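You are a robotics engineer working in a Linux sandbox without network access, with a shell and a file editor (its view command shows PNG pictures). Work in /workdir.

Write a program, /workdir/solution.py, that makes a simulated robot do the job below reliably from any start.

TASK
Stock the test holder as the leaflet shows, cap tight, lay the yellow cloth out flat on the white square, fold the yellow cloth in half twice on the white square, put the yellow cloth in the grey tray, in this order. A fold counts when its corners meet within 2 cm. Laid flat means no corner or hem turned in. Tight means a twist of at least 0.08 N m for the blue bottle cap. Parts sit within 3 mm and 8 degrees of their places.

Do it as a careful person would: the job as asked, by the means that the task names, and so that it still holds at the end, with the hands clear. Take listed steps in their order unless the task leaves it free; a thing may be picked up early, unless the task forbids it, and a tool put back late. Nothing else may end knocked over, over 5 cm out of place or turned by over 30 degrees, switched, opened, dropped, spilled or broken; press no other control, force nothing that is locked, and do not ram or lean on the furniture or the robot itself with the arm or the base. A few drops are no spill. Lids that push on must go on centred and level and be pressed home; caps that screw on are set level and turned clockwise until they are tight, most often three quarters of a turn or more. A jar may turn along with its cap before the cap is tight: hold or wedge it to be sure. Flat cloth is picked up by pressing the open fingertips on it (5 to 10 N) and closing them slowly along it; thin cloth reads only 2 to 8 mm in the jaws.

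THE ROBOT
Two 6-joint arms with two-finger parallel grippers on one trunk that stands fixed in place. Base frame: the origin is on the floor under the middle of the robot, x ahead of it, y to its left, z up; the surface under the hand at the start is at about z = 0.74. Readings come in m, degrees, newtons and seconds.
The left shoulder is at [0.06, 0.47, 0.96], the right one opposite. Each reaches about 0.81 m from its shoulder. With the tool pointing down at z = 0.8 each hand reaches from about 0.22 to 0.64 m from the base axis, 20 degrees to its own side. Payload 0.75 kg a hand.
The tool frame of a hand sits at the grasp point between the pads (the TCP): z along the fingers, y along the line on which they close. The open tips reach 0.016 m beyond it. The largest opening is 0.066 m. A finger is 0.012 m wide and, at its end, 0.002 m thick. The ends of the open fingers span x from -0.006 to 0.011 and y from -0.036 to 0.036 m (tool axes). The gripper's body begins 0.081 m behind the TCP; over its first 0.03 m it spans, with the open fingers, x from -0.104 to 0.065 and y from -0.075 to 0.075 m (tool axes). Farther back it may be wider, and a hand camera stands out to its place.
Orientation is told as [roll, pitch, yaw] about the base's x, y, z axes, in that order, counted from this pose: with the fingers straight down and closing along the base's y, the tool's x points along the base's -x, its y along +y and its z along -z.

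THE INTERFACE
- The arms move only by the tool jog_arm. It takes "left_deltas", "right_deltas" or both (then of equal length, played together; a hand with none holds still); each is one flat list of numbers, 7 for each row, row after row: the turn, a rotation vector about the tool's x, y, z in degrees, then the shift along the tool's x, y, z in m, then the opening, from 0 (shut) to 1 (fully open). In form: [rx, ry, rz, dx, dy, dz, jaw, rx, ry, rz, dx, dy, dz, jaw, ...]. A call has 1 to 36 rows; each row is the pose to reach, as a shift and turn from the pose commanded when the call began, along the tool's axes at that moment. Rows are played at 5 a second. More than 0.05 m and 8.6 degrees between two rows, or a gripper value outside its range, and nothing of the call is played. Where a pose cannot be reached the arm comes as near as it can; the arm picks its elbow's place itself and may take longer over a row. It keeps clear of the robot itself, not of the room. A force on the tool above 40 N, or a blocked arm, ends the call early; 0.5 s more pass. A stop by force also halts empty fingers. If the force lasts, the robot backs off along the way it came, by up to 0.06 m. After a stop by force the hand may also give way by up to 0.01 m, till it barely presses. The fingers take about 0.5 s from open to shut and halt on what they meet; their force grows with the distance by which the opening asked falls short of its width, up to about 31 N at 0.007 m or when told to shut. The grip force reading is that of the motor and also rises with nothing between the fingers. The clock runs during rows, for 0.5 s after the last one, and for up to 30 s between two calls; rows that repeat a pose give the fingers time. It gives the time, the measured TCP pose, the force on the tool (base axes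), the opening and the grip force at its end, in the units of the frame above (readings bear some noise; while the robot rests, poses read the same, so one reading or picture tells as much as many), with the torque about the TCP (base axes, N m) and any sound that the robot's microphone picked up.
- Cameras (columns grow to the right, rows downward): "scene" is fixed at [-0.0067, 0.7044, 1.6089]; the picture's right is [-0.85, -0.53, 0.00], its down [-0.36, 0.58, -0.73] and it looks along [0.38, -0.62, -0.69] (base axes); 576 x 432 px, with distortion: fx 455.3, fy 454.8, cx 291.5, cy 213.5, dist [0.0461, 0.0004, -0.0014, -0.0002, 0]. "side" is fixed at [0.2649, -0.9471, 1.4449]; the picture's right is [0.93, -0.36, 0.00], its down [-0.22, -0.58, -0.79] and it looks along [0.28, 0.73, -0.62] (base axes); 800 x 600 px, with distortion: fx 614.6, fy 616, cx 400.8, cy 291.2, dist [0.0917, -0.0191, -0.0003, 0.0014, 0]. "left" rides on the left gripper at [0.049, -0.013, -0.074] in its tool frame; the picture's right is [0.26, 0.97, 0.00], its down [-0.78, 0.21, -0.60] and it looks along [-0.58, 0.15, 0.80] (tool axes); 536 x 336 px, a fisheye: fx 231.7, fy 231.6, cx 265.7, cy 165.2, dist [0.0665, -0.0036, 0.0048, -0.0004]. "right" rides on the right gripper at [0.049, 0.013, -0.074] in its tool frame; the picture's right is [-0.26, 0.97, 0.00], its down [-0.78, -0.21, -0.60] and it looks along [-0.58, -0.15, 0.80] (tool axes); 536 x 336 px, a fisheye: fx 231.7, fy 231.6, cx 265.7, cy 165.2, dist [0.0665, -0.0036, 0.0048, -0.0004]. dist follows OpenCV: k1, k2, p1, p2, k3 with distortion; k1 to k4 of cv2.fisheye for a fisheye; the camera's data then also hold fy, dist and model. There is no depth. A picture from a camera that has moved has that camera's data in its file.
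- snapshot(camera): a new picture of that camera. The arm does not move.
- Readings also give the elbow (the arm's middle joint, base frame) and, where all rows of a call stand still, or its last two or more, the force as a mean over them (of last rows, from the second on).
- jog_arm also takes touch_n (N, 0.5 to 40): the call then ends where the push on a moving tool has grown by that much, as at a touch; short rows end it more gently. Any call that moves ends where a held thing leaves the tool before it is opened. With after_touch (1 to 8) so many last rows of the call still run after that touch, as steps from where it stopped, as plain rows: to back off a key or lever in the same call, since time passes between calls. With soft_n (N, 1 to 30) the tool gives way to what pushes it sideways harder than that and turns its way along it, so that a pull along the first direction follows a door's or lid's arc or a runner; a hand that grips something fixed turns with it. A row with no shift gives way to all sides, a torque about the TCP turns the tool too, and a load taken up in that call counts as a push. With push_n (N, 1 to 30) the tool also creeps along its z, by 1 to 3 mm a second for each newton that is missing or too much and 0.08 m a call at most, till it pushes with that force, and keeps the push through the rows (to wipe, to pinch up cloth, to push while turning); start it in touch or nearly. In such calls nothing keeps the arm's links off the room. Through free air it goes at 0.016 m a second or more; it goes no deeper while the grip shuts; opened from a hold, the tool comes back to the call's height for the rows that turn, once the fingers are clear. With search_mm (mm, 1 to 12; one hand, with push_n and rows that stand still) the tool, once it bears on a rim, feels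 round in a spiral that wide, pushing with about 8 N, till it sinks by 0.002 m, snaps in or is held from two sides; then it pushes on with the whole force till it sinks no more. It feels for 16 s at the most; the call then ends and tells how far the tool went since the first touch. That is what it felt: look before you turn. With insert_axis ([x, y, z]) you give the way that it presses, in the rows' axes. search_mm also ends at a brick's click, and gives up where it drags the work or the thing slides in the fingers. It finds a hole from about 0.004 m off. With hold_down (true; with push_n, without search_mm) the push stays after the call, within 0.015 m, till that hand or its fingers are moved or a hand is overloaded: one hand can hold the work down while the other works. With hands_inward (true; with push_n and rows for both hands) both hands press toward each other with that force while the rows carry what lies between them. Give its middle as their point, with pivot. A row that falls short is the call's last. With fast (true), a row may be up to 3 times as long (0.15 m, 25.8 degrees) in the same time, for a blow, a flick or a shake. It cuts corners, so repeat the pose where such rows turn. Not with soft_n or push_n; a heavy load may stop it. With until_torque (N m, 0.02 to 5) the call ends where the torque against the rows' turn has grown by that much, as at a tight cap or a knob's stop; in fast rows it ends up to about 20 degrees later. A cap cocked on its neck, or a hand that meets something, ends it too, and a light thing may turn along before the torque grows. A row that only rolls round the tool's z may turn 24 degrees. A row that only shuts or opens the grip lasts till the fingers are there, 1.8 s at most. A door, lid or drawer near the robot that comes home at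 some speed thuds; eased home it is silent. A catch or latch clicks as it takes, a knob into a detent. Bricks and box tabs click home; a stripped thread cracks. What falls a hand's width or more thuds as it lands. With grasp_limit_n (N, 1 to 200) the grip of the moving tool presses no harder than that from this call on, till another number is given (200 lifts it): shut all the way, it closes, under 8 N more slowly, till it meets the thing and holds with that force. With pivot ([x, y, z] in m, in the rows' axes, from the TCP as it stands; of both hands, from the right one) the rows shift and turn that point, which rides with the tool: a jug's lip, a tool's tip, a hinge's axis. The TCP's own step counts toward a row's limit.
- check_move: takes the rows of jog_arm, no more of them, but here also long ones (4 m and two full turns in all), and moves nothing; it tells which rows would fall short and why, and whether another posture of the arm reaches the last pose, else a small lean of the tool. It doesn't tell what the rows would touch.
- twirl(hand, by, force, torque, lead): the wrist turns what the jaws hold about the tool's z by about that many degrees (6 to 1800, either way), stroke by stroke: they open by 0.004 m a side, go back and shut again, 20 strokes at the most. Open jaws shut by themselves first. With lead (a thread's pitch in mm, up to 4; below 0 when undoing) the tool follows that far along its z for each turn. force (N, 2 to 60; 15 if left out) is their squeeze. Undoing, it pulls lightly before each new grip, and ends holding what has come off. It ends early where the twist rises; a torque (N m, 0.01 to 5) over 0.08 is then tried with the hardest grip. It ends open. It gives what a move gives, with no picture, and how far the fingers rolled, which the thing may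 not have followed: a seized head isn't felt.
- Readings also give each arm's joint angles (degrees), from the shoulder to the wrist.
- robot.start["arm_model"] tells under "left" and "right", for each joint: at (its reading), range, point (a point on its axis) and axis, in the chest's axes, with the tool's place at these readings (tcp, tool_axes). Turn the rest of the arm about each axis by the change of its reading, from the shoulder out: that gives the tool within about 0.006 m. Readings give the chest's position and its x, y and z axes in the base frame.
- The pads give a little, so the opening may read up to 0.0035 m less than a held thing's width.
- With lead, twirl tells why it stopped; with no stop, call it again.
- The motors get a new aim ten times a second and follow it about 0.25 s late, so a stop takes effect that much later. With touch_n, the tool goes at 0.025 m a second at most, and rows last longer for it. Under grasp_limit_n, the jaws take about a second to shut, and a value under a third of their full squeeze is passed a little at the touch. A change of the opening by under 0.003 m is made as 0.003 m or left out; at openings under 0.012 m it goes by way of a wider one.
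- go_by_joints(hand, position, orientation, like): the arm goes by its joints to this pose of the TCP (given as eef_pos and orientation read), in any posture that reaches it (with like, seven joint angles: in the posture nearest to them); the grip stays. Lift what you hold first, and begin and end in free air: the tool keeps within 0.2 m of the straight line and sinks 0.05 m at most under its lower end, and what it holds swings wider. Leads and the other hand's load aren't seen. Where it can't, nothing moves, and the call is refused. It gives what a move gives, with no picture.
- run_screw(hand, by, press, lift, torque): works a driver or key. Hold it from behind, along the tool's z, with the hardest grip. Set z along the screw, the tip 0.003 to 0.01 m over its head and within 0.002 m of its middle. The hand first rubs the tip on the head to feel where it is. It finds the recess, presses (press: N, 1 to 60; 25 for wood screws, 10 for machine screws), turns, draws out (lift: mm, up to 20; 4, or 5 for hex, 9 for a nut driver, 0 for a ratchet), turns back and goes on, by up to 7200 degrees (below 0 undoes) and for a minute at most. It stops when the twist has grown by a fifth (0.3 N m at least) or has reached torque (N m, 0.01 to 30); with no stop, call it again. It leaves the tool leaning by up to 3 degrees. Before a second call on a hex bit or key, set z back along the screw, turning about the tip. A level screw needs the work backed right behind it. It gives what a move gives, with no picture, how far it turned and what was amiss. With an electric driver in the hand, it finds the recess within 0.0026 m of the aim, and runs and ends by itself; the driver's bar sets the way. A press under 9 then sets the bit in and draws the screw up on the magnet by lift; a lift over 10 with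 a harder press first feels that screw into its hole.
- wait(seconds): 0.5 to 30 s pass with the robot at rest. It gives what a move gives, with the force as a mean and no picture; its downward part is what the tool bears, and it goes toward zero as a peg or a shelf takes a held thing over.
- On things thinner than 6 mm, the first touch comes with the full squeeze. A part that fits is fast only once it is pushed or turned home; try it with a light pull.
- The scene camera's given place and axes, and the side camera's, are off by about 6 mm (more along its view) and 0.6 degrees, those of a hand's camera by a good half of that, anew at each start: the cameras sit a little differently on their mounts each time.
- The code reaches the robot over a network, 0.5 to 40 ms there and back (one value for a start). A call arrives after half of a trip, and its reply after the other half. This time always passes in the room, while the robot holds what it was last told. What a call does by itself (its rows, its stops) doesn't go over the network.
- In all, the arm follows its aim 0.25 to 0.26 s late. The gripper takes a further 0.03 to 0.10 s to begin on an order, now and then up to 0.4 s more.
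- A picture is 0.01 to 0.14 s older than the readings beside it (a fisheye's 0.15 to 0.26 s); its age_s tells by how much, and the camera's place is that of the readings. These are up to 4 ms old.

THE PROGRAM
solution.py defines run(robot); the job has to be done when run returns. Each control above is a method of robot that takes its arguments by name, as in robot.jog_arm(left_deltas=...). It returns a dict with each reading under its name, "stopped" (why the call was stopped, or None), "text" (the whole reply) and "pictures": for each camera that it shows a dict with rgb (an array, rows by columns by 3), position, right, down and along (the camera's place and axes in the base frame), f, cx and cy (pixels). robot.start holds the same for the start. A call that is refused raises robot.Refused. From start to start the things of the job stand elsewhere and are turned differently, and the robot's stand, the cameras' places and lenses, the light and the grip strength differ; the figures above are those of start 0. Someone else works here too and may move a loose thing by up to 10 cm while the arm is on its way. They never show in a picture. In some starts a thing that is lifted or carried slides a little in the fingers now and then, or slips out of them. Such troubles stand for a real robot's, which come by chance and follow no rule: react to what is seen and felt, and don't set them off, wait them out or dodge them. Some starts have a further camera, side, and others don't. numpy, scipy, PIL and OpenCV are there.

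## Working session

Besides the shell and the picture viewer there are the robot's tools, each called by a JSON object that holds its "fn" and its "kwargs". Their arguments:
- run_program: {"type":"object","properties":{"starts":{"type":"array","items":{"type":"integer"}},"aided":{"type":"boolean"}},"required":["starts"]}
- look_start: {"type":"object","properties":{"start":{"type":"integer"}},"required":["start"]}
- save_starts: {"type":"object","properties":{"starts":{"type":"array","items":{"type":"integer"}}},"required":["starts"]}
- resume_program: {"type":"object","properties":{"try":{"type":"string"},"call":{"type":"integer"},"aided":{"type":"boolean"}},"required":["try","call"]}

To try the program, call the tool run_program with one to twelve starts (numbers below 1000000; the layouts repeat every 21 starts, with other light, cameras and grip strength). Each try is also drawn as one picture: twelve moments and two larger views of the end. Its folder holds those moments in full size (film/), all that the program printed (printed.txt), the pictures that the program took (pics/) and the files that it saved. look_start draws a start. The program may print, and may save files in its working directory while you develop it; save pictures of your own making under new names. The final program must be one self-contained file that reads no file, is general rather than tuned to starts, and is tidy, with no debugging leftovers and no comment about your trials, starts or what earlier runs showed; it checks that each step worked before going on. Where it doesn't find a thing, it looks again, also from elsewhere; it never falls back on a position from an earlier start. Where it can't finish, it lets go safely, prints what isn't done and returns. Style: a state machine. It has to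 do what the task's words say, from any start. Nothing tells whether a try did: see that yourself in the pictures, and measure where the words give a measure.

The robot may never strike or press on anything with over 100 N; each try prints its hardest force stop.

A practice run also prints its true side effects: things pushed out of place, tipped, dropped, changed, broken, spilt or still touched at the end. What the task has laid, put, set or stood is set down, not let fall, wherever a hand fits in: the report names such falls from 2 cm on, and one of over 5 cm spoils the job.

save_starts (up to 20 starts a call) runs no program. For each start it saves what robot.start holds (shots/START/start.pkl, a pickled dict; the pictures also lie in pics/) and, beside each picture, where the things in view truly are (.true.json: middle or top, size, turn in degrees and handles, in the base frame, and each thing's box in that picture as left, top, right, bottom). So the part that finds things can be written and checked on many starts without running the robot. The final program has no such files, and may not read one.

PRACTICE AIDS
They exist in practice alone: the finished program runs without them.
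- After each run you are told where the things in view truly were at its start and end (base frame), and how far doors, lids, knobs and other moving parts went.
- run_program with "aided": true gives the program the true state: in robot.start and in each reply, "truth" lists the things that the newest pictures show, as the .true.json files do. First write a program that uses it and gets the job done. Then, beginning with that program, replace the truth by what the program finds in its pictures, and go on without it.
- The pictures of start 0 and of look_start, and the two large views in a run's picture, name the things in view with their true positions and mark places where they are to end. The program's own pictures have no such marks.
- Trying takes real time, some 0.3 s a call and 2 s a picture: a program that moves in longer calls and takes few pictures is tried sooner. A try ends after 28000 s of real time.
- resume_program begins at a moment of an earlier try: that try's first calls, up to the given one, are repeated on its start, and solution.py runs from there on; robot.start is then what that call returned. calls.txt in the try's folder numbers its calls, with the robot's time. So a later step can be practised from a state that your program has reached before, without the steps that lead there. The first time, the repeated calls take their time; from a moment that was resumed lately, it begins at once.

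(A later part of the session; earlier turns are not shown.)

```bash
cd /workdir && cat src/g_parts.py src/h_stock.py exp/e6.py exp/ses.py exp/rec.py
```

```text
# ---------------------------------------------------------------- handling the parts

PAD = np.array([0.003, 0.0, 0.011])
GRIP_HEIGHT = {BOTTLE: 0.038, CAP: 0.008, LOUPE: 0.025, BRUSH: 0.056, CELL: 0.036}


def hold(shape, angle):
    """A part between the pads, in tool axes, with its top turned by an angle from the wrist toward the tool's x."""
    axis = about("y", -angle) @ -UP
    pad = PAD * [shape is not CAP, 1, 1]
    return Body(shape, pad - axis * GRIP_HEIGHT[shape], axis)


def pose_holding(held, body, spin):
    """The tool's pose that puts a held part where a body is, spun about the body's axis by so many degrees."""
    R = frame_around(body.axis) @ about("z", spin) @ frame_around(held.axis).T
    return body.foot - R @ held.foot, R


def pose_near(held, body, R):
    """The tool's pose that puts a held part where a body is, with the least turn from given axes."""
    R = rotation(np.cross(R @ held.axis, body.axis)) @ R
    return body.foot - R @ held.foot, R


class Transfer:
    """One carry of a part: the arm, the tool's poses at both ends, and where the part is to go."""

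    def __init__(self, arm, part, target, pick, place):
        self.arm, self.part, self.target, self.pick, self.place = arm, part, target, pick, place


class Planner:
    """Chooses how to take a part and where to put it, by way of the bench where it cannot go straight home."""

    ANGLES = (0, 15, -15, 30, -30, 45, -45, 55, -55, 70, -70, 90, -90, 110, -110, 125, -125, 135, -135, 150, -150)

    def __init__(self, place, part, goal):
        self.place, self.part, self.goal, self.known = place, part, goal, {}

    def best_pose(self, arm, body, angle):
        """The cost and the tool's pose of the best way to have a part there in a certain hold."""
        if (arm, body, angle) not in self.known:
            self.known[arm, body, angle] = self.search(arm, body, angle)
        return self.known[arm, body, angle]

    def search(self, arm, body, angle):
        held, options = hold(body.shape, angle), []
        opening = 2 * body.shape.radius + (0.008 if body is self.goal else 0.012)
        for spin in range(0, 360, 10):
            p, R = pose_holding(held, body, spin)
            if R[2, 2] > -0.55 or abs(R[2, 1]) > 0.2:
                continue
            tips = p[2] + hand_points(opening)[0][:16] @ R[2]
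            p = p + UP * max(self.place.bench + 0.001 - tips.min(), 0.0)
            joints = [arm.joints_for(p + UP * rise, R) for rise in (0.0, 0.05)]
            if all(q is not None for q in joints):
                options.append((max(map(arm.strain, joints)) + 3 * abs(R[2, 1]), (p, R)))
        if not options:
            return np.inf, None
        poses = [(p + UP * rise, R) for _, (p, R) in options for rise in (0.0, 0.015, 0.035)]
        room = self.place.clearance(poses, opening, without=self.part).reshape(-1, 3).min(1)
        costs = np.where(room > 0.0015, [cost for cost, _ in options] + 2 * ramp(room, 0.009, 0.0015), np.inf)
        return costs.min(), options[np.argmin(costs)][1]

    def transfer(self, source, target):
        """The cost and the best way of one carry."""
        best = np.inf, None
        for arm in self.place.arms:
            if max(arm.distance_to(source.middle), arm.distance_to(target.middle)) > 0.76:
                continue
            for angle in self.ANGLES[:1] if target is self.goal and target.shape is CAP else self.ANGLES:
                leans = [abs(abs(angle) - angle_between(body.axis, UP)) for body in (source, target)]
                cost = sum((lean / 45) ** 2 for lean in leans)
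                if max(leans) < 56 and cost < best[0]:
                    ends = []
                    for body in (target, source):
                        more, pose = self.best_pose(arm, body, angle) if cost < best[0] else (np.inf, None)
                        cost, ends = cost + more, [pose] + ends
                    if cost < best[0]:
                        best = cost, Transfer(arm, source, target, *ends)
        return best

    def free_spots(self):
        """Bare places on the bench, those that suit the arm at the holder first."""
        place, grid = self.place, Grid([0.32, -0.5], [0.62, 0.3], 0.03)
        spots = grid.xy.reshape(-1, 2)
        around = np.vstack([circle(12) * radius for radius in (0.0, 0.018, 0.036, 0.05)])
        free = place.room_at(at_height(spots[:, None] + around[:, :2], place.bench + 0.004), self.part).min(1) > 0.004
        free &= np.abs(place.tray.own(at_height(spots, 0.0))[:, :2]).max(1) > Tray.HALF
        main = min(place.arms, key=lambda arm: arm.distance_to(self.goal.foot))
        reached = np.any([(arm.distance_to(spots) < 0.72) & (arm.distance_to(self.part.middle) < 0.76) for arm in place.arms], 0)
        spots = spots[free & reached]
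        cost = np.abs(main.distance_to(spots) - 0.48) + 0.15 * norm(spots - self.part.middle[:2])
        return spots[np.argsort(cost)], main

    def next_transfer(self):
        direct = self.transfer(self.part, self.goal)
        if direct[0] < 4.5:
            return direct[1]
        spots, main = self.free_spots()
        shape, options, tried = self.part.shape, [(direct[0] - 2, direct[1])], []
        for spot in spots:
            if any(norm(spot - other) < 0.04 for other in tried):
                continue
            tried.append(spot)
            lying = [toward(main.heading_to(spot) + turn) for turn in (180, 140, 220, 90, 270)]
            for axes in ([] if shape is BRUSH else [[UP]]) + ([lying] if self.part.axis[2] < 0.5 else []):
                for axis in axes:
                    target = resting(shape, spot, self.place.bench, axis)
                    cost, first = self.transfer(self.part, target)
                    gain = main.distance_to(self.part.middle) - main.distance_to(spot) + 0.3 * (axis[2] - self.part.axis[2])
                    if first:
                        rest = self.transfer(target, self.goal)[0]
                        options.append((0.5 * cost + (rest if rest < np.inf else 10 - gain if gain > 0.03 else np.inf), first))
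            if sum(cost < 10 for cost, _ in options) >= 4 or len(tried) > 14:
                break
        cost, best = min(options, key=lambda option: option[0])
        if cost == np.inf:
            raise Failed(f"no hand can get at the {shape.name}")
        return best


class Carry:
    """Carries out a transfer."""

    def __init__(self, place, transfer):
        self.place, self.transfer, self.arm, self.shape = place, transfer, transfer.arm, transfer.part.shape
        self.held = None

    def pick_up(self):
        """Look at the part from close by and take it."""
        place, arm, part, shape, (p, R) = self.place, self.arm, self.transfer.part, self.shape, self.transfer.pick
        opening = 2 * shape.radius + 0.012
        top = max(part.at(0)[2], part.at(shape.length)[2]) + shape.radius * (abs(part.axis[2]) < 0.5)
        rise = min(max(top + 0.028 - p[2], 0.04), 0.05)
        place.park(place.other(arm))
        place.travel(arm, (p + UP * rise, R), opening=max(opening, 0.04))
        view, others = place.look(arm), place.bodies(without=part)
        seen, met = settle([view], part, others)
        if met * colour_fit([view], [seen], hiders=others)[0] < 0.2:
            raise Moved(f"the {shape.name} is not where it was")
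        p, R = pose_near(part.seen_from(p, R), seen, R)
        arm.move([(p + UP * rise * 0.6, R)], opening=opening)
        if not arm.move([(p, R)], step=0.015, touch_n=18) or arm.pose[0][2] > p[2] + 0.006:
            raise Moved(f"something is in the way of the {shape.name}")
        arm.aim(np.zeros(3), p, within=0.0007)
        arm.grip(0.0, rows=3)
        place.loose.remove(part)
        if not self.grips:
            arm.grip(opening)
            raise Moved(f"the fingers did not find the {shape.name}")
        held = seen.seen_from(*arm.pose)
        self.held = Body(shape, held.foot * [1, 0, 1], held.axis * [1, 0, 1])

    @property
    def grips(self):
        width = 2 * self.shape.radius_at(GRIP_HEIGHT[self.shape] - 0.004)
        return width - 0.007 < self.arm.opening < 2 * self.shape.radius + 0.004

    @property
    def body(self):
        return self.held.moved(*self.arm.pose)

    def check_hold(self):
        """See how the part lies in the hand, where it may have slid. Gives the view."""
        view = self.place.look(self.arm)
        if not self.grips:
            raise Moved(f"the {self.shape.name} has slipped out of the fingers")
        p, R = view.tool
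        pad, tries = p + R @ PAD, []
        freedoms = shifts(R[:, 0] * 0.002, R[:, 1] * 0.0005, R[:, 2] * 0.002) + turns(R[:, 1] * 3, R[:, 0] * 1.0)
        for slide, turn in itertools.product((0.0, 0.005, 0.01, -0.005), (0, 10, -10, 20, -20)):
            swung = rotation(R[:, 1] * np.radians(turn))
            guess = self.held.moved(p, R).moved(pad - swung @ pad - UP * slide, swung)
            seen, met = fit_body([view], guess, pad, freedoms, reaches=(0.004, 0.002, 0.001, 0.0006))
            tries.append((met * colour_fit([view], [seen])[0] * (0.85 if slide or turn else 1.0), seen))
        score, seen = max(tries, key=lambda pair: pair[0])
        note("hold", self.shape.name, round(tries[0][0], 2), round(score, 2), (seen.seen_from(p, R).foot - self.held.foot) * 1e3, angle_between(seen.axis, R @ self.held.axis))
        if score > 0.2:
            self.held = seen.seen_from(p, R)
        return view

    def over(self, point, height):
        return pose_near(self.held, Body(self.shape, point + UP * height, self.transfer.target.axis), self.transfer.place[1])

    def bring_over(self, point):
        try:
            self.place.travel(self.arm, self.over(point, 0.016), held=self.held, least_rise=0.02)
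        finally:
            if not self.grips:
                raise Moved(f"the {self.shape.name} has slipped out of the fingers")
        return self.check_hold()

    def lower_to(self, height, step):
        self.arm.shift(UP * (height - self.body.foot[2]), step=step)

    def enter(self, mouth, depth):
        """Lead the part's foot into a mouth. Tells whether it went in by a depth."""
        arm = self.arm
        arm.move([self.over(mouth, 0.006)], step=0.005)
        arm.aim(self.held.foot, mouth)
        self.lower_to(mouth[2] - depth - 0.003, 0.004)
        note("enter", (self.body.foot - mouth) * 1e3, arm.force)
        if self.body.foot[2] > mouth[2] - depth:
            arm.press(8, search_mm=4, insert_axis=(arm.pose[1].T @ -UP).tolist())
            note("searched", (self.body.foot - mouth) * 1e3, arm.force)
        return self.body.foot[2] < mouth[2] - depth

    def let_go(self):
        arm = self.arm
        arm.bear(arm.q, np.zeros(3))
        arm.grip(2 * self.shape.radius + 0.008, rows=2)
        self.held = None
        arm.shift(UP * 0.05, step=0.02)

    def set_down(self):
        """Put the part on the bench, for another grip."""
        target = self.transfer.target
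        self.bring_over(target.foot)
        self.arm.move([self.over(target.foot, 0.006), self.over(target.foot, -0.002)], step=0.005)
        self.let_go()
        self.place.loose.append(target)

    def seat(self, number):
        """Put the part into its socket."""
        place = self.place
        for _ in range(3):
            tube = place.holder.tubes[number]
            view = self.bring_over(tube.at(tube.shape.length))
            holder, _ = place.holder.fit([view], shifts(*np.diag([0.002, 0.002, 0.0005])) + turns(UP * 0.3),
                                         others=[*place.seated.values(), self.held.moved(*view.tool)], reaches=(0.003, 0.0015, 0.001))
            tube = holder.tubes[number]
            if self.enter(tube.at(tube.shape.length), 0.003):
                self.lower_to(tube.at(Holder.PLATE)[2] - 0.002, 0.008)
                note("home", (self.body.foot - tube.at(Holder.PLATE)) * 1e3, self.arm.force)
                if self.body.foot[2] < tube.at(Holder.PLATE)[2] + 0.008:
                    return self.let_go()
            self.lower_to(tube.at(tube.shape.length)[2] + 0.02, 0.01)
        raise Failed(f"the {self.shape.name} does not go into its socket")

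    def set_on_bottle(self):
        """Put the cap on the bottle's neck, and keep hold of it."""
        place = self.place
        for _ in range(3):
            bottle = place.holder.seat(0)
            view = self.bring_over(bottle.at(BOTTLE.length))
            bottle, _ = fit_body([view], bottle, bottle.at(BOTTLE.length), shifts(*np.diag([0.002, 0.002, 0.0005])),
                                 others=[self.held.moved(*view.tool), place.holder.tubes[0]], reaches=(0.003, 0.0015, 0.001))
            if self.enter(bottle.at(BOTTLE.length), 0.002):
                return
            self.lower_to(bottle.at(BOTTLE.length)[2] + 0.02, 0.01)
        raise Failed("the cap does not go onto the bottle")


class Capping:
    """Screws the cap down. The bottle would spin in its socket, so for the last turn it is tilted until it jams."""

    PITCH, THREAD = 0.003, 530
    ROLL_LIMIT, JAM_TILT = 160, 5.5

    def __init__(self, place, arm):
        self.place, self.arm, self.turned = place, arm, 0.0
        if arm.astray:
            arm.swing(arm.q)
        arm.bear(arm.q, -UP * 3)
        self.start = arm.pose[0]

    def joints(self, tilt=0.0):
        """Motor angles with the fingers on the cap, as far down as it has got, tilted sideways with the bottle."""
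        arm, side = self.arm, toward(self.arm.heading_to(self.start) + 90)
        p = self.start - UP * self.PITCH * np.clip(self.turned, 0, self.THREAD) / 360
        pivot, swung = at_height(p, self.place.bench + 0.017), rotation(np.cross(UP, side) * np.radians(tilt))
        q = arm.joints_for(pivot + swung @ (p - pivot), swung @ tool_axes(arm.heading_to(p)), margin=0.0)
        if q is None:
            raise Failed("the hand cannot stand upright over the bottle")
        return np.r_[q[:5], arm.q[5]], side

    def turn(self, degrees, wedge=0.0):
        """Turn the cap, with new grips as needed and with a sideways force. Gives the twists read on the way."""
        arm, sense, twists = self.arm, np.sign(degrees), []
        while abs(degrees) > 1:
            if self.ROLL_LIMIT - sense * np.degrees(arm.q[5]) < min(abs(degrees), 200 if wedge else 60):
                arm.grip(2 * CAP.radius + 0.01)
                arm.roll(-sense * self.ROLL_LIMIT - np.degrees(arm.q[5]))
                play({arm: arm.commands_for([self.joints()[0]])})
                arm.grip(0.0, rows=2)
            if abs(arm.opening - 2 * CAP.radius) > 0.005:
                raise Moved("the fingers have lost the cap")
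            stroke = sense * min(abs(degrees), self.ROLL_LIMIT - sense * np.degrees(arm.q[5]))
            q, side = self.joints(self.JAM_TILT if wedge else 0.0)
            arm.bear(q, side * wedge - UP * 4 * (sense > 0))
            count = int(np.ceil(abs(stroke) / (25 if wedge else 80)))
            twists += [sense * arm.roll(stroke / count) for _ in range(count)]
            self.turned, degrees = self.turned + stroke, degrees - stroke
            arm.bear(self.joints()[0], np.zeros(3))
        return twists

    def tighten(self):
        """Tells whether the twist rose well beyond that of the running thread."""
        running = np.median(self.turn(400))
        for wedge in (6, 8, 10):
            twists = self.turn(200, wedge)
            note("twist", running, np.round(twists, 2), (self.arm.pose[0] - self.start) * 1e3, self.arm.opening)
            if np.mean(twists[-5:]) - running > 0.12:
                return True
        return False
def note(*a): print('    ',*a)
def main(rb):
    W=session(rb)
    goals=[W.holder.seat(k) for k in range(6)]
    order=[(0,goals[0]),('cap',Body(CAP,goals[0].at(0.066)))]+list(enumerate(goals))[1:]
    fails=0
    for k,goal in order:
        while k not in W.seated and fails<4:
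            C=None
            try:
                c=[b for b in W.loose if b.shape is goal.shape]
                if not c: raise Moved('no '+goal.shape.name)
                part=min(c,key=lambda b:norm(b.middle-goal.foot))
                t0=time.process_time(); T=Planner(W,part,goal).next_transfer(); a=T.arm
                print(a.reply['t'],len(rb.log),goal.shape.name,a.hand,part.middle,part.axis,'direct' if T.target is goal else T.target.middle,'lean',[round(angle_between(x[1][:,2],-UP)) for x in (T.pick,T.place)],'cpu',round(time.process_time()-t0,1))
                C=Carry(W,T); rb.tag='pick'; C.pick_up(); rb.tag='hold'
                if T.target is not goal: C.set_down(); continue
                if k=='cap':
                    C.set_on_bottle(); print('   tight',Capping(W,a).tighten()); C.let_go(); goal=Body(CAP,goals[0].at(0.0615))
                else: C.seat(k)
                rb.tag='check'; view=W.look(a); others=W.bodies(); seen,met=fit_body([view],goal,goal.middle,shifts(*np.diag([.002,.002,.002])),others)
                print('   check',(seen.foot-goal.foot)*1e3,round(met,2),colour_fit([view],[seen],hiders=others).round(2),true_of(rb,goal))
                W.seated[k]=goal
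            except Failed as e:
                fails+=1; print('FAILED',repr(e),len(rb.log),[a.reply['stopped'] for a in W.arms])
                if C and C.held and C.grips: return
                rb.tag='survey'; W.survey(W.look_round()); print([(b.shape.name,b.middle.round(3).tolist(),b.axis[2].round()) for b in W.loose])
    W.park(W.arms[1]); print('DONE',len(W.seated),W.arms[1].reply['t'])
import os,re,sys,time
def session(rb):
    """dev: a workplace, surveyed or taken from the cache"""
    sys.stdout=open('out.txt','w',buffering=1)
    st=int(re.search(r'start(\d+)',os.getcwd()).group(1)); f=f'/workdir/cal/w{st}.pkl'
    if os.path.exists(f):
        c=pickle.load(open(f,'rb')); rb.start=c['start']; W=Workplace(rb); W.estimate.x,W.estimate.cov=c['x'],c['cov']; W.calibrated=True
        for a in W.arms: a.offsets=W.estimate[a.hand+' joints']
        W.bench,W.clutter,W.heap=c['bench'],c['clutter'],c['heap']
        W.holder,W.tray,W.square=[k(*v) for k,v in zip((Holder,Tray,Square),c['fix'])]
        W.loose=[Body({s.name:s for s in GRIP_HEIGHT}[n],f_,a_) for n,f_,a_ in c['loose']]
        W.clutter=np.where((BENCH_GRID.xy[...,1]>W.square.origin[1])&(BENCH_GRID.xy[...,0]<0.72),np.minimum(W.clutter,np.clip(1.5*(BENCH_GRID.xy[...,1]-W.square.origin[1]-0.16),0,0.06)),W.clutter)
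        r=rb.wait(seconds=0.5)
        for a in W.arms: a.read(r,astray=True); a.jaw=float(np.clip(a.opening/0.066,0,1)) if a.squeeze<3 else 0.0
    else:
        W=Workplace(rb); rb.tag='survey'; W.survey(W.look_round()); rb.tag=''
        s=dict(rb.start)
        pickle.dump(dict(start=s,x=W.estimate.x,cov=W.estimate.cov,bench=W.bench,clutter=W.clutter,heap=W.heap,fix=[(k.origin,k.axes) for k in (W.holder,W.tray,W.square)],loose=[(b.shape.name,b.foot,b.axis) for b in W.loose]),open(f,'wb'))
    print('start',st,'bench',round(W.bench,4),[(b.shape.name,b.middle.round(3).tolist()) for b in W.loose])
    return W
def thing(rb,name):
    r=[t for t in rb.truth or [] if t['name']==name]
    return r[0] if r else None
NAMES={'bottle':'cleaner bottle','loupe':'black loupe','cap':'blue bottle cap','cell':'green test cell','brush':'orange brush'}
def true_of(rb,b):
    r=[t for t in rb.truth or [] if t['name']==NAMES[b.shape.name]]
    if not r: return None
    t=min(r,key=lambda t:norm(t['centre']-b.middle)); return t['centre'],t['tilt'],t['yaw'],t['foot_top_z']
def show(a,label=''):
    r=a.reply; p,R=a.pose
    print('  ',label,'t',r['t'],'p',(p*1e3).round(1),'F',a.force.round(1),'open',a.opening,'gf',a.squeeze,r['stopped'] or '')
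import pickle, traceback
np.set_printoptions(precision=3,suppress=True,linewidth=190)
class Rec:
    """dev only: records all calls"""
    def __init__(s,robot):
        s._r=robot; s.start=robot.start; s.Refused=robot.Refused; s.log=[]; s.tag=''; s.truth=robot.start.get('truth')
    def __getattr__(s,name):
        f=getattr(s._r,name)
        def call(**kw):
            try: r=f(**kw)
            except s.Refused as e:
                s.log.append((name,kw,{'refused':str(e)},s.tag)); raise
            q=dict(r); q['pictures']={c:{k:(cv2.imencode('.png',v)[1] if k=='rgb' else v) for k,v in p.items()} for c,p in r.get('pictures',{}).items()}
            if name!='snapshot' and not q['pictures']: q.pop('truth',None)
            if r.get('truth'): s.truth=r['truth']
            s.log.append((name,kw,q,s.tag)); return r
        return call
    def save(s): pickle.dump((s.start,s.log),open('log.pkl','wb'))
def run(robot):
    rb=Rec(robot)
    try: main(rb)
    except Exception: traceback.print_exc(file=__import__('sys').stdout)
    finally: rb.save()
```

```bash
cd /workdir && cat src/i_cloth.py | head -330
```

```text
# ---------------------------------------------------------------- seeing the cloth

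CLOTH_GRID = Grid([0.18, -0.72], [0.76, 0.54], 0.002)
CLOTH_SIDE = 0.25


def flat(heading):
    return toward(heading)[:2]


class Tip:
    """A pointed place of the cloth's outline, and how much it differs from a corner that lies flat."""

    def __init__(self, point, inward, oddness):
        self.point, self.inward, self.oddness = point, inward, oddness


class Outline:
    """The cloth as seen from above."""

    def __init__(self, views, z):
        grid = CLOTH_GRID
        yellow, seen = np.ones(grid.shape, np.float32), np.zeros(grid.shape, bool)
        for view in views:
            sees, rgb = grid.look(view, z)
            yellow[sees] = np.minimum(yellow[sees], likeness("cloth", rgb))
            seen |= sees
        patches, count = ndimage.label(ndimage.binary_opening((yellow > 0.5) & seen, np.ones((3, 3))))
        sizes = np.bincount(patches.ravel())[1:]
        if not count or sizes.max() * grid.cell ** 2 < 0.003:
            raise Moved("the cloth is not to be seen")
        self.mask = ndimage.binary_fill_holes(ndimage.binary_closing(patches == 1 + sizes.argmax(), iterations=2))
        self.whole = seen[ndimage.binary_dilation(self.mask, iterations=2)].mean() > 0.998
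        self.measure()

    def measure(self):
        grid = CLOTH_GRID
        self.share, self.centre = self.mask.sum() * (grid.cell / CLOTH_SIDE) ** 2, grid.xy[self.mask].mean(0)
        self.inside = (ndimage.distance_transform_edt(self.mask) - ndimage.distance_transform_edt(~self.mask)) * grid.cell
        border = max(cv2.findContours(self.mask.astype(np.uint8), cv2.RETR_EXTERNAL, cv2.CHAIN_APPROX_NONE)[0], key=len)
        self.border = border[:, 0] * grid.cell + grid.low
        self.box = cv2.boxPoints(cv2.minAreaRect(self.border.astype(np.float32))).astype(float)
        self.sides = norm(self.box[1:3] - self.box[:2]) + grid.cell
        self.gaps = norm(self.box[:, None] - self.border).min(1)
        self.tips = self.find_tips()

    def depth_at(self, X):
        return CLOTH_GRID.read(self.inside + 1, X) - 1

    def reach(self, point, heading):
        """How far the cloth goes on from a point."""
        steps = np.arange(0.0, 0.4, 0.001)
        return steps[np.argmax(self.depth_at(point + steps[:, None] * flat(heading)) < 0)]

    def axis_near(self, heading):
        """The heading along a side of the cloth that comes nearest to a given one."""
        return heading + wrap(4 * (heading_of(self.box[1] - self.box[0]) - heading)) / 4

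    def widths(self, heading):
        """The cloth's length along a heading, near its one side, in the middle and near its other side."""
        spots = [self.centre + flat(heading + side) * max(self.reach(self.centre, heading + side) - 0.025, 0) * abs(side) / 90
                 for side in (90, 0, -90)]
        return np.array([self.reach(spot, heading) + self.reach(spot, heading + 180) for spot in spots])

    def midway(self, point, heading):
        """The middle of the cloth on a line through a point."""
        return point + flat(heading) * (self.reach(point, heading) - self.reach(point, heading + 180)) / 2

    def find_tips(self):
        lengths = np.r_[0, np.cumsum(norm(np.diff(self.border, axis=0)))]
        border = np.stack([np.interp(np.arange(0, lengths[-1], 0.002), lengths, column) for column in self.border.T], 1)
        smooth, angles = ndimage.gaussian_filter1d(border, 1.0, axis=0, mode="wrap"), []
        for reach in (26, 13):
            back, ahead = (unit(np.roll(smooth, k, 0) - smooth) for k in (reach, -reach))
            inward = unit(back + ahead)
            angles.append(np.where(self.depth_at(smooth + 0.008 * inward) > 0.002,
                                   np.degrees(np.arccos(np.clip(np.sum(back * ahead, 1), -1, 1))), 180))
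        sharpest = (angles[1] == ndimage.minimum_filter1d(angles[1], 25, mode="wrap")) & (angles[1] < 150)
        return [Tip(border[k], inward[k], (abs(angles[0][k] - 93) + abs(angles[1][k] - 96)) / 40) for k in np.flatnonzero(sharpest)]

    def spot_near(self, point, closing, opening):
        """The place nearest to a point where both fingertips, closing along a heading, come down on cloth."""
        spots = CLOTH_GRID.xy[self.mask]
        spots = spots[norm(spots - point) < 0.08]
        half = flat(closing) * opening / 2
        good = np.minimum(self.depth_at(spots + half), self.depth_at(spots - half)) > 0.009
        return spots[good][np.argmin(norm(spots[good] - point))] if good.any() else None

    def hems(self, tried):
        """Pairs of tips that may be the ends of one hem, with a cost for each, the likeliest first.
        Tips at the places that have been tried count as less likely."""
        pairs = []
        for first, second in itertools.combinations(self.tips, 2):
            span = second.point - first.point
            across = (self.border - first.point) @ unit([-span[1], span[0]])
            beyond = min(across.max(), -across.min())
            length = (norm(span) - CLOTH_SIDE) / (0.02 if norm(span) > CLOTH_SIDE else 0.1 - 0.08 * self.share)
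            again = sum(norm(tip.point - xy) < 0.06 for tip in (first, second) for xy in tried)
            if norm(span) > 0.12:
                pairs.append((min(first.oddness, 2) + min(second.oddness, 2) + abs(length) + beyond / 0.02 + 1.2 * again, first, second))
        return sorted(pairs, key=lambda pair: pair[0])


# ---------------------------------------------------------------- handling the cloth

class Pinch:
    """Where a hand takes the cloth; its fingers close across the heading. `inward` leads to more of the cloth."""

    def __init__(self, hands, arm, spot, heading, inward):
        self.arm, self.spot, self.heading, self.inward = arm, spot, heading, at_height(unit(inward), 0.0)
        self.cost, self.pose = hands.pose(arm, hands.point(spot), heading, level=True)
        if self.pose and hands.place.clearance([self.pose], hands.OPENING, cloth=False)[0] < 0.004:
            self.cost, self.pose = np.inf, None


class EdgePinch:
    """Takes all layers at an edge of the folded cloth: one fingertip presses on them, and the other, a little
    lower, scrapes over the bench toward it and pushes them up into a ridge."""

    OUTSIDE, INSIDE, PUSH, DRAG, MOST_TILT, SHUT = 0.005, 0.04, 6.5, 2.5, 14.0, 0.0

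    def __init__(self, hands, arm, edge, inward, side, thickness):
        self.hands, self.arm, self.inward, self.thickness = hands, arm, toward(inward), thickness
        self.heading, self.sense, self.span = inward + side, -np.sign(side), self.OUTSIDE + self.INSIDE
        self.spot = edge + flat(inward) * self.INSIDE
        self.cost, self.last = hands.pose(arm, hands.point(self.spot, thickness / 2), self.heading, True, self.tilt_at(0.0))
        self.pose = self.last and self.pose_at(self.span)
        if self.pose and (arm.joints_for(*self.pose) is None or hands.place.clearance([self.pose], self.span, cloth=False)[0] < 0.004):
            self.cost, self.pose = np.inf, None

    def tilt_at(self, opening):
        return self.sense * min(np.degrees(np.arctan2(self.thickness, opening + 0.002)), self.MOST_TILT)

    def pose_at(self, opening):
        (p, R), tip = self.last, self.hands.point(self.spot, self.thickness / 2)
        T = rotation(toward(self.heading) * np.radians(self.tilt_at(opening) - self.tilt_at(0.0)))
        return tip + T @ (p - tip) - self.inward * opening / 2, T @ R

    def push_at(self, opening, drag):
        q = self.arm.joints_for(*self.pose_at(opening), margin=-9.0)
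        return self.arm.command_to_push(q, self.inward * drag - UP * self.PUSH)

    def take(self):
        hands, arm = self.hands, self.arm
        hands.place.park(hands.place.other(arm))
        hands.approach({arm: (self.pose[0] + UP * 0.06, self.pose[1])}, self.span)
        hands.shift({arm: self.pose}, UP * 0.004, step=0.015)
        play({arm: [self.push_at(self.span, 0.0)]})
        note("down", (hands.tip(arm) - at_height(self.spot, hands.place.bench) + self.inward * self.span / 2) * 1e3)
        while True:
            openings = np.r_[np.linspace(arm.opening, 0.0, 2 + int(arm.opening / 0.004))[1:], 0.0]
            if play({arm: [self.push_at(opening, self.DRAG) for opening in openings]}, self.SHUT):
                break
            arm.check_stop()
            arm.jaw = arm.opening / arm.MAX_OPENING
        arm.grip(self.SHUT, rows=2)
        note("shut", (hands.tip(arm) - at_height(self.spot, hands.place.bench)) * 1e3, arm.opening, arm.squeeze)


class Hands:
    """Handles cloth, with one hand or with both side by side."""

    OPENING, PUSH, THINNEST = 0.046, 4.0, 0.001
    TIP, TIP_WIDTH = np.array([0.004, 0.0, 0.016]), 0.0085

    def __init__(self, place):
        self.place = place

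    def point(self, xy, height=0.0):
        return at_height(xy, self.place.bench + height)

    def pose(self, arm, tip, heading, level, tilt=0.0):
        """The cost and the pose that bring the fingertips to a point, closing across a heading. If `level`, the
        line between them is tilted about that heading by no more than the given angle."""
        best, way = (np.inf, None), heading if level else arm.heading_to(tip)
        steepest = 52 + 32 * ramp(tip[2] - self.place.bench, 0.03, 0.12)
        for lean in np.arange(-40 if level else 0, steepest + 1, 2):
            R = tool_axes(way, lean, heading - way)
            if R[2, 0] > np.sin(np.radians(steepest - 11)) and steepest < 70:
                continue
            R = rotation(toward(heading) * np.radians(tilt)) @ R
            p = tip - R @ self.TIP + UP * abs(R[2, 0]) * self.TIP_WIDTH / 2
            q = arm.joints_for(p, R)
            cost = np.inf if q is None else arm.strain(q) + (lean / 45) ** 2 + 0.2 - 0.9 * R[:, 2] @ toward(arm.heading_to(tip))
            if cost < best[0]:
                best = cost, (p, R)
        return best

    def tip(self, arm):
        p, R = arm.pose
        return p + R @ self.TIP

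    def pinches(self, arm, outline, point, heading):
        """The ways to pinch the cloth near a point, the best first; it is best with the given heading."""
        ways = []
        for change in (0, 22, -22, 45, -45, 68, -68, 90):
            spot = outline.spot_near(point, heading + change + 90, self.OPENING)
            for flip in (0, 180) if spot is not None else ():
                ways.append(Pinch(self, arm, spot, heading + change + flip, spot - point))
                ways[-1].cost += abs(change) / 25 + (norm(spot - point) - self.OPENING / 2 - 0.01) / 0.02
        return sorted((pinch for pinch in ways if pinch.pose), key=lambda pinch: pinch.cost)

    def approach(self, poses, opening):
        """Take each hand to a pose, whichever has to go first."""
        for attempt in range(4):
            try:
                for arm in list(poses)[::(-1) ** attempt]:
                    self.place.travel(arm, poses[arm], opening=opening)
                return
            except Blocked:
                if attempt == 3:
                    raise
                if attempt > 0:
                    self.place.park_both()

    def lead(self, ways, **options):
        """Lead the hands through their poses, and on to the last even if the cloth slips."""
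        while not move(ways, **options):
            for arm in ways:
                arm.check_stop()
            arm, way = next(iter(ways.items()))
            nearest = int(np.argmin([norm(p - arm.pose[0]) for p, _ in way]))
            note("lead stopped", arm.reply["stopped"][8:40], [(a.opening, a.squeeze) for a in ways])
            ways = {arm: way[nearest:] for arm, way in ways.items()}

    def shift(self, poses, vector, **options):
        self.lead({arm: [(p + vector, R)] for arm, (p, R) in poses.items()}, **options)

    def nip(self, poses, opening):
        """Press the open fingertips on the cloth, close them slowly along it and lift them a little."""
        self.shift(poses, UP * 0.003, step=0.015)
        pushes = {arm: [arm.command_to_push(arm.joints_for(*pose, margin=-9.0), -UP * self.PUSH)] for arm, pose in poses.items()}
        play(pushes)
        before = [((arm.pose[0] - poses[arm][0]) * 1e3).round().astype(int).tolist() for arm in poses]
        while not play({arm: push * (1 + int(max(arm.opening for arm in poses) / 0.004)) for arm, push in pushes.items()}, 0.0):
            for arm in poses:
                arm.check_stop()
                arm.jaw = arm.opening / arm.MAX_OPENING
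        shut = [((arm.pose[0] - poses[arm][0]) * 1e3).round().astype(int).tolist() for arm in poses]
        self.shift(poses, UP * 0.012, step=0.006, rest=2)
        note("took", opening, before, shut, [(arm.hand[0], arm.opening) for arm in poses])

    def take(self, pinches, retry):
        """Pinch the cloth up with each hand; one that comes up empty may try again with a wider span."""
        poses = {pinch.arm: pinch.pose for pinch in pinches}
        if len(poses) == 1:
            self.place.park(self.place.other(*poses))
        self.approach({arm: (p + UP * 0.06, R) for arm, (p, R) in poses.items()}, self.OPENING)
        self.nip(poses, self.OPENING)
        for pinch in pinches if retry else ():
            arm, (p, R) = pinch.arm, pinch.pose
            if arm.opening < self.THINNEST and arm.joints_for(p + pinch.inward * 0.01, R) is not None:
                arm.move([(p + UP * 0.03, R)])
                arm.grip(self.OPENING + 0.012)
                self.nip({arm: (p + pinch.inward * 0.01, R)}, self.OPENING + 0.012)
        if min(arm.opening for arm in poses) < self.THINNEST:
            self.open_out(poses)
            raise Moved("the fingers did not get hold of the cloth")

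    def open_out(self, poses, ends=None):
        """Open the fingertips lightly pressed down, which flattens what they pinched; they may glide on meanwhile."""
        def at(share, *heights):
            return {arm: [(p + UP * height, R) for height in heights for p, R in [between(pose, (ends or poses)[arm], share)]]
                    for arm, pose in poses.items()}

        self.lead(at(0.0, -0.006), step=0.005)
        self.lead(at(0.15, -0.006), step=0.012, opening=0.014)
        self.lead(at(0.55, -0.006), step=0.006, rest=0 if ends else 4, opening=self.OPENING + 0.003)
        if ends:
            self.lead(at(1.0, -0.006), step=0.008)
        self.lead(at(0.9, 0.015, 0.06), step=0.02)

    def stretch(self):
        """Draw the hands apart until the cloth between them is taut. Gives their distance."""
        left, right = arms = self.place.arms
        poses, span = [arm.pose for arm in arms], self.tip(left) - self.tip(right)
        for more in np.arange(0.016, 0.33 - norm(span), 0.016):
            self.lead({arm: [(p + unit(span) * more * share, R)] for arm, (p, R), share in zip(arms, poses, (0.5, -0.5))})
            short = norm(span) + more - norm(self.tip(left) - self.tip(right))
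            if short > 0.011 or min(left.opening, right.opening) < self.THINNEST:
                break
        note("stretch", round(norm(span), 3), round(norm(self.tip(left) - self.tip(right)), 3), left.opening, right.opening)
        return norm(self.tip(left) - self.tip(right))

    def look(self, centre, z=0.003):
        """The cloth's outline, seen from both sides if it can be."""
        place, views, stands = self.place, [], {}
        for arm in place.arms:
            side = np.sign(arm.chain.shoulder[1])
            way = np.array([centre[0] - 0.08, centre[1] + 0.19 * side, 0.0]) - at_height(arm.chain.shoulder, 0.0)
            if norm(way) < 0.66:
                stands[arm] = at_height(arm.chain.shoulder + unit(way) * np.clip(norm(way), 0.28, 0.52), place.bench + 0.28)
            else:
                place.park(arm)
        for lean in (8, 32):
            self.approach({arm: (p, tool_axes(heading_of(centre - p[:2]) - 12 * np.sign(arm.chain.shoulder[1]), lean))
                           for arm, p in stands.items()}, Arm.MAX_OPENING)
            views += [place.look(arm) for arm in stands]
        self.views = views
        return Outline(views, place.bench + z)


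class Course:
    """A way to take the cloth with one hand or two, carry it, and lay it down so that it trails behind them.

    A station is the point between the hands, its height, the share of the turn that they have made, and maybe a tilt.
    """

    def __init__(self, hands, pinches, turn):
        self.hands, self.pinches, self.turn = hands, pinches, turn
        self.here = np.mean([pinch.spot for pinch in pinches], 0)
        self.width = 2 * norm(pinches[0].spot - self.here)
        self.cost = sum(pinch.cost for pinch in pinches) + abs(turn) / 100

    def ways(self, stations, width):
        """Each hand's poses at some stations, and the cost of the worst of them."""
        hands, ways, worst = self.hands, {pinch.arm: [] for pinch in self.pinches}, 0.0
        for (xy, height, share, *tilt), pinch in itertools.product(stations, self.pinches):
            aside = about("z", self.turn * share) @ at_height(unit(pinch.spot - self.here), 0.0) * width / 2
            cost, pose = hands.pose(pinch.arm, hands.point(xy, height) + aside, pinch.heading + self.turn * share,
                                    height < 0.035 or bool(tilt), *tilt)
            if pose is None:
                return None, np.inf
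            ways[pinch.arm].append(pose)
            worst = max(worst, cost)
        return ways, worst

    def works(self, ways, starts):
```

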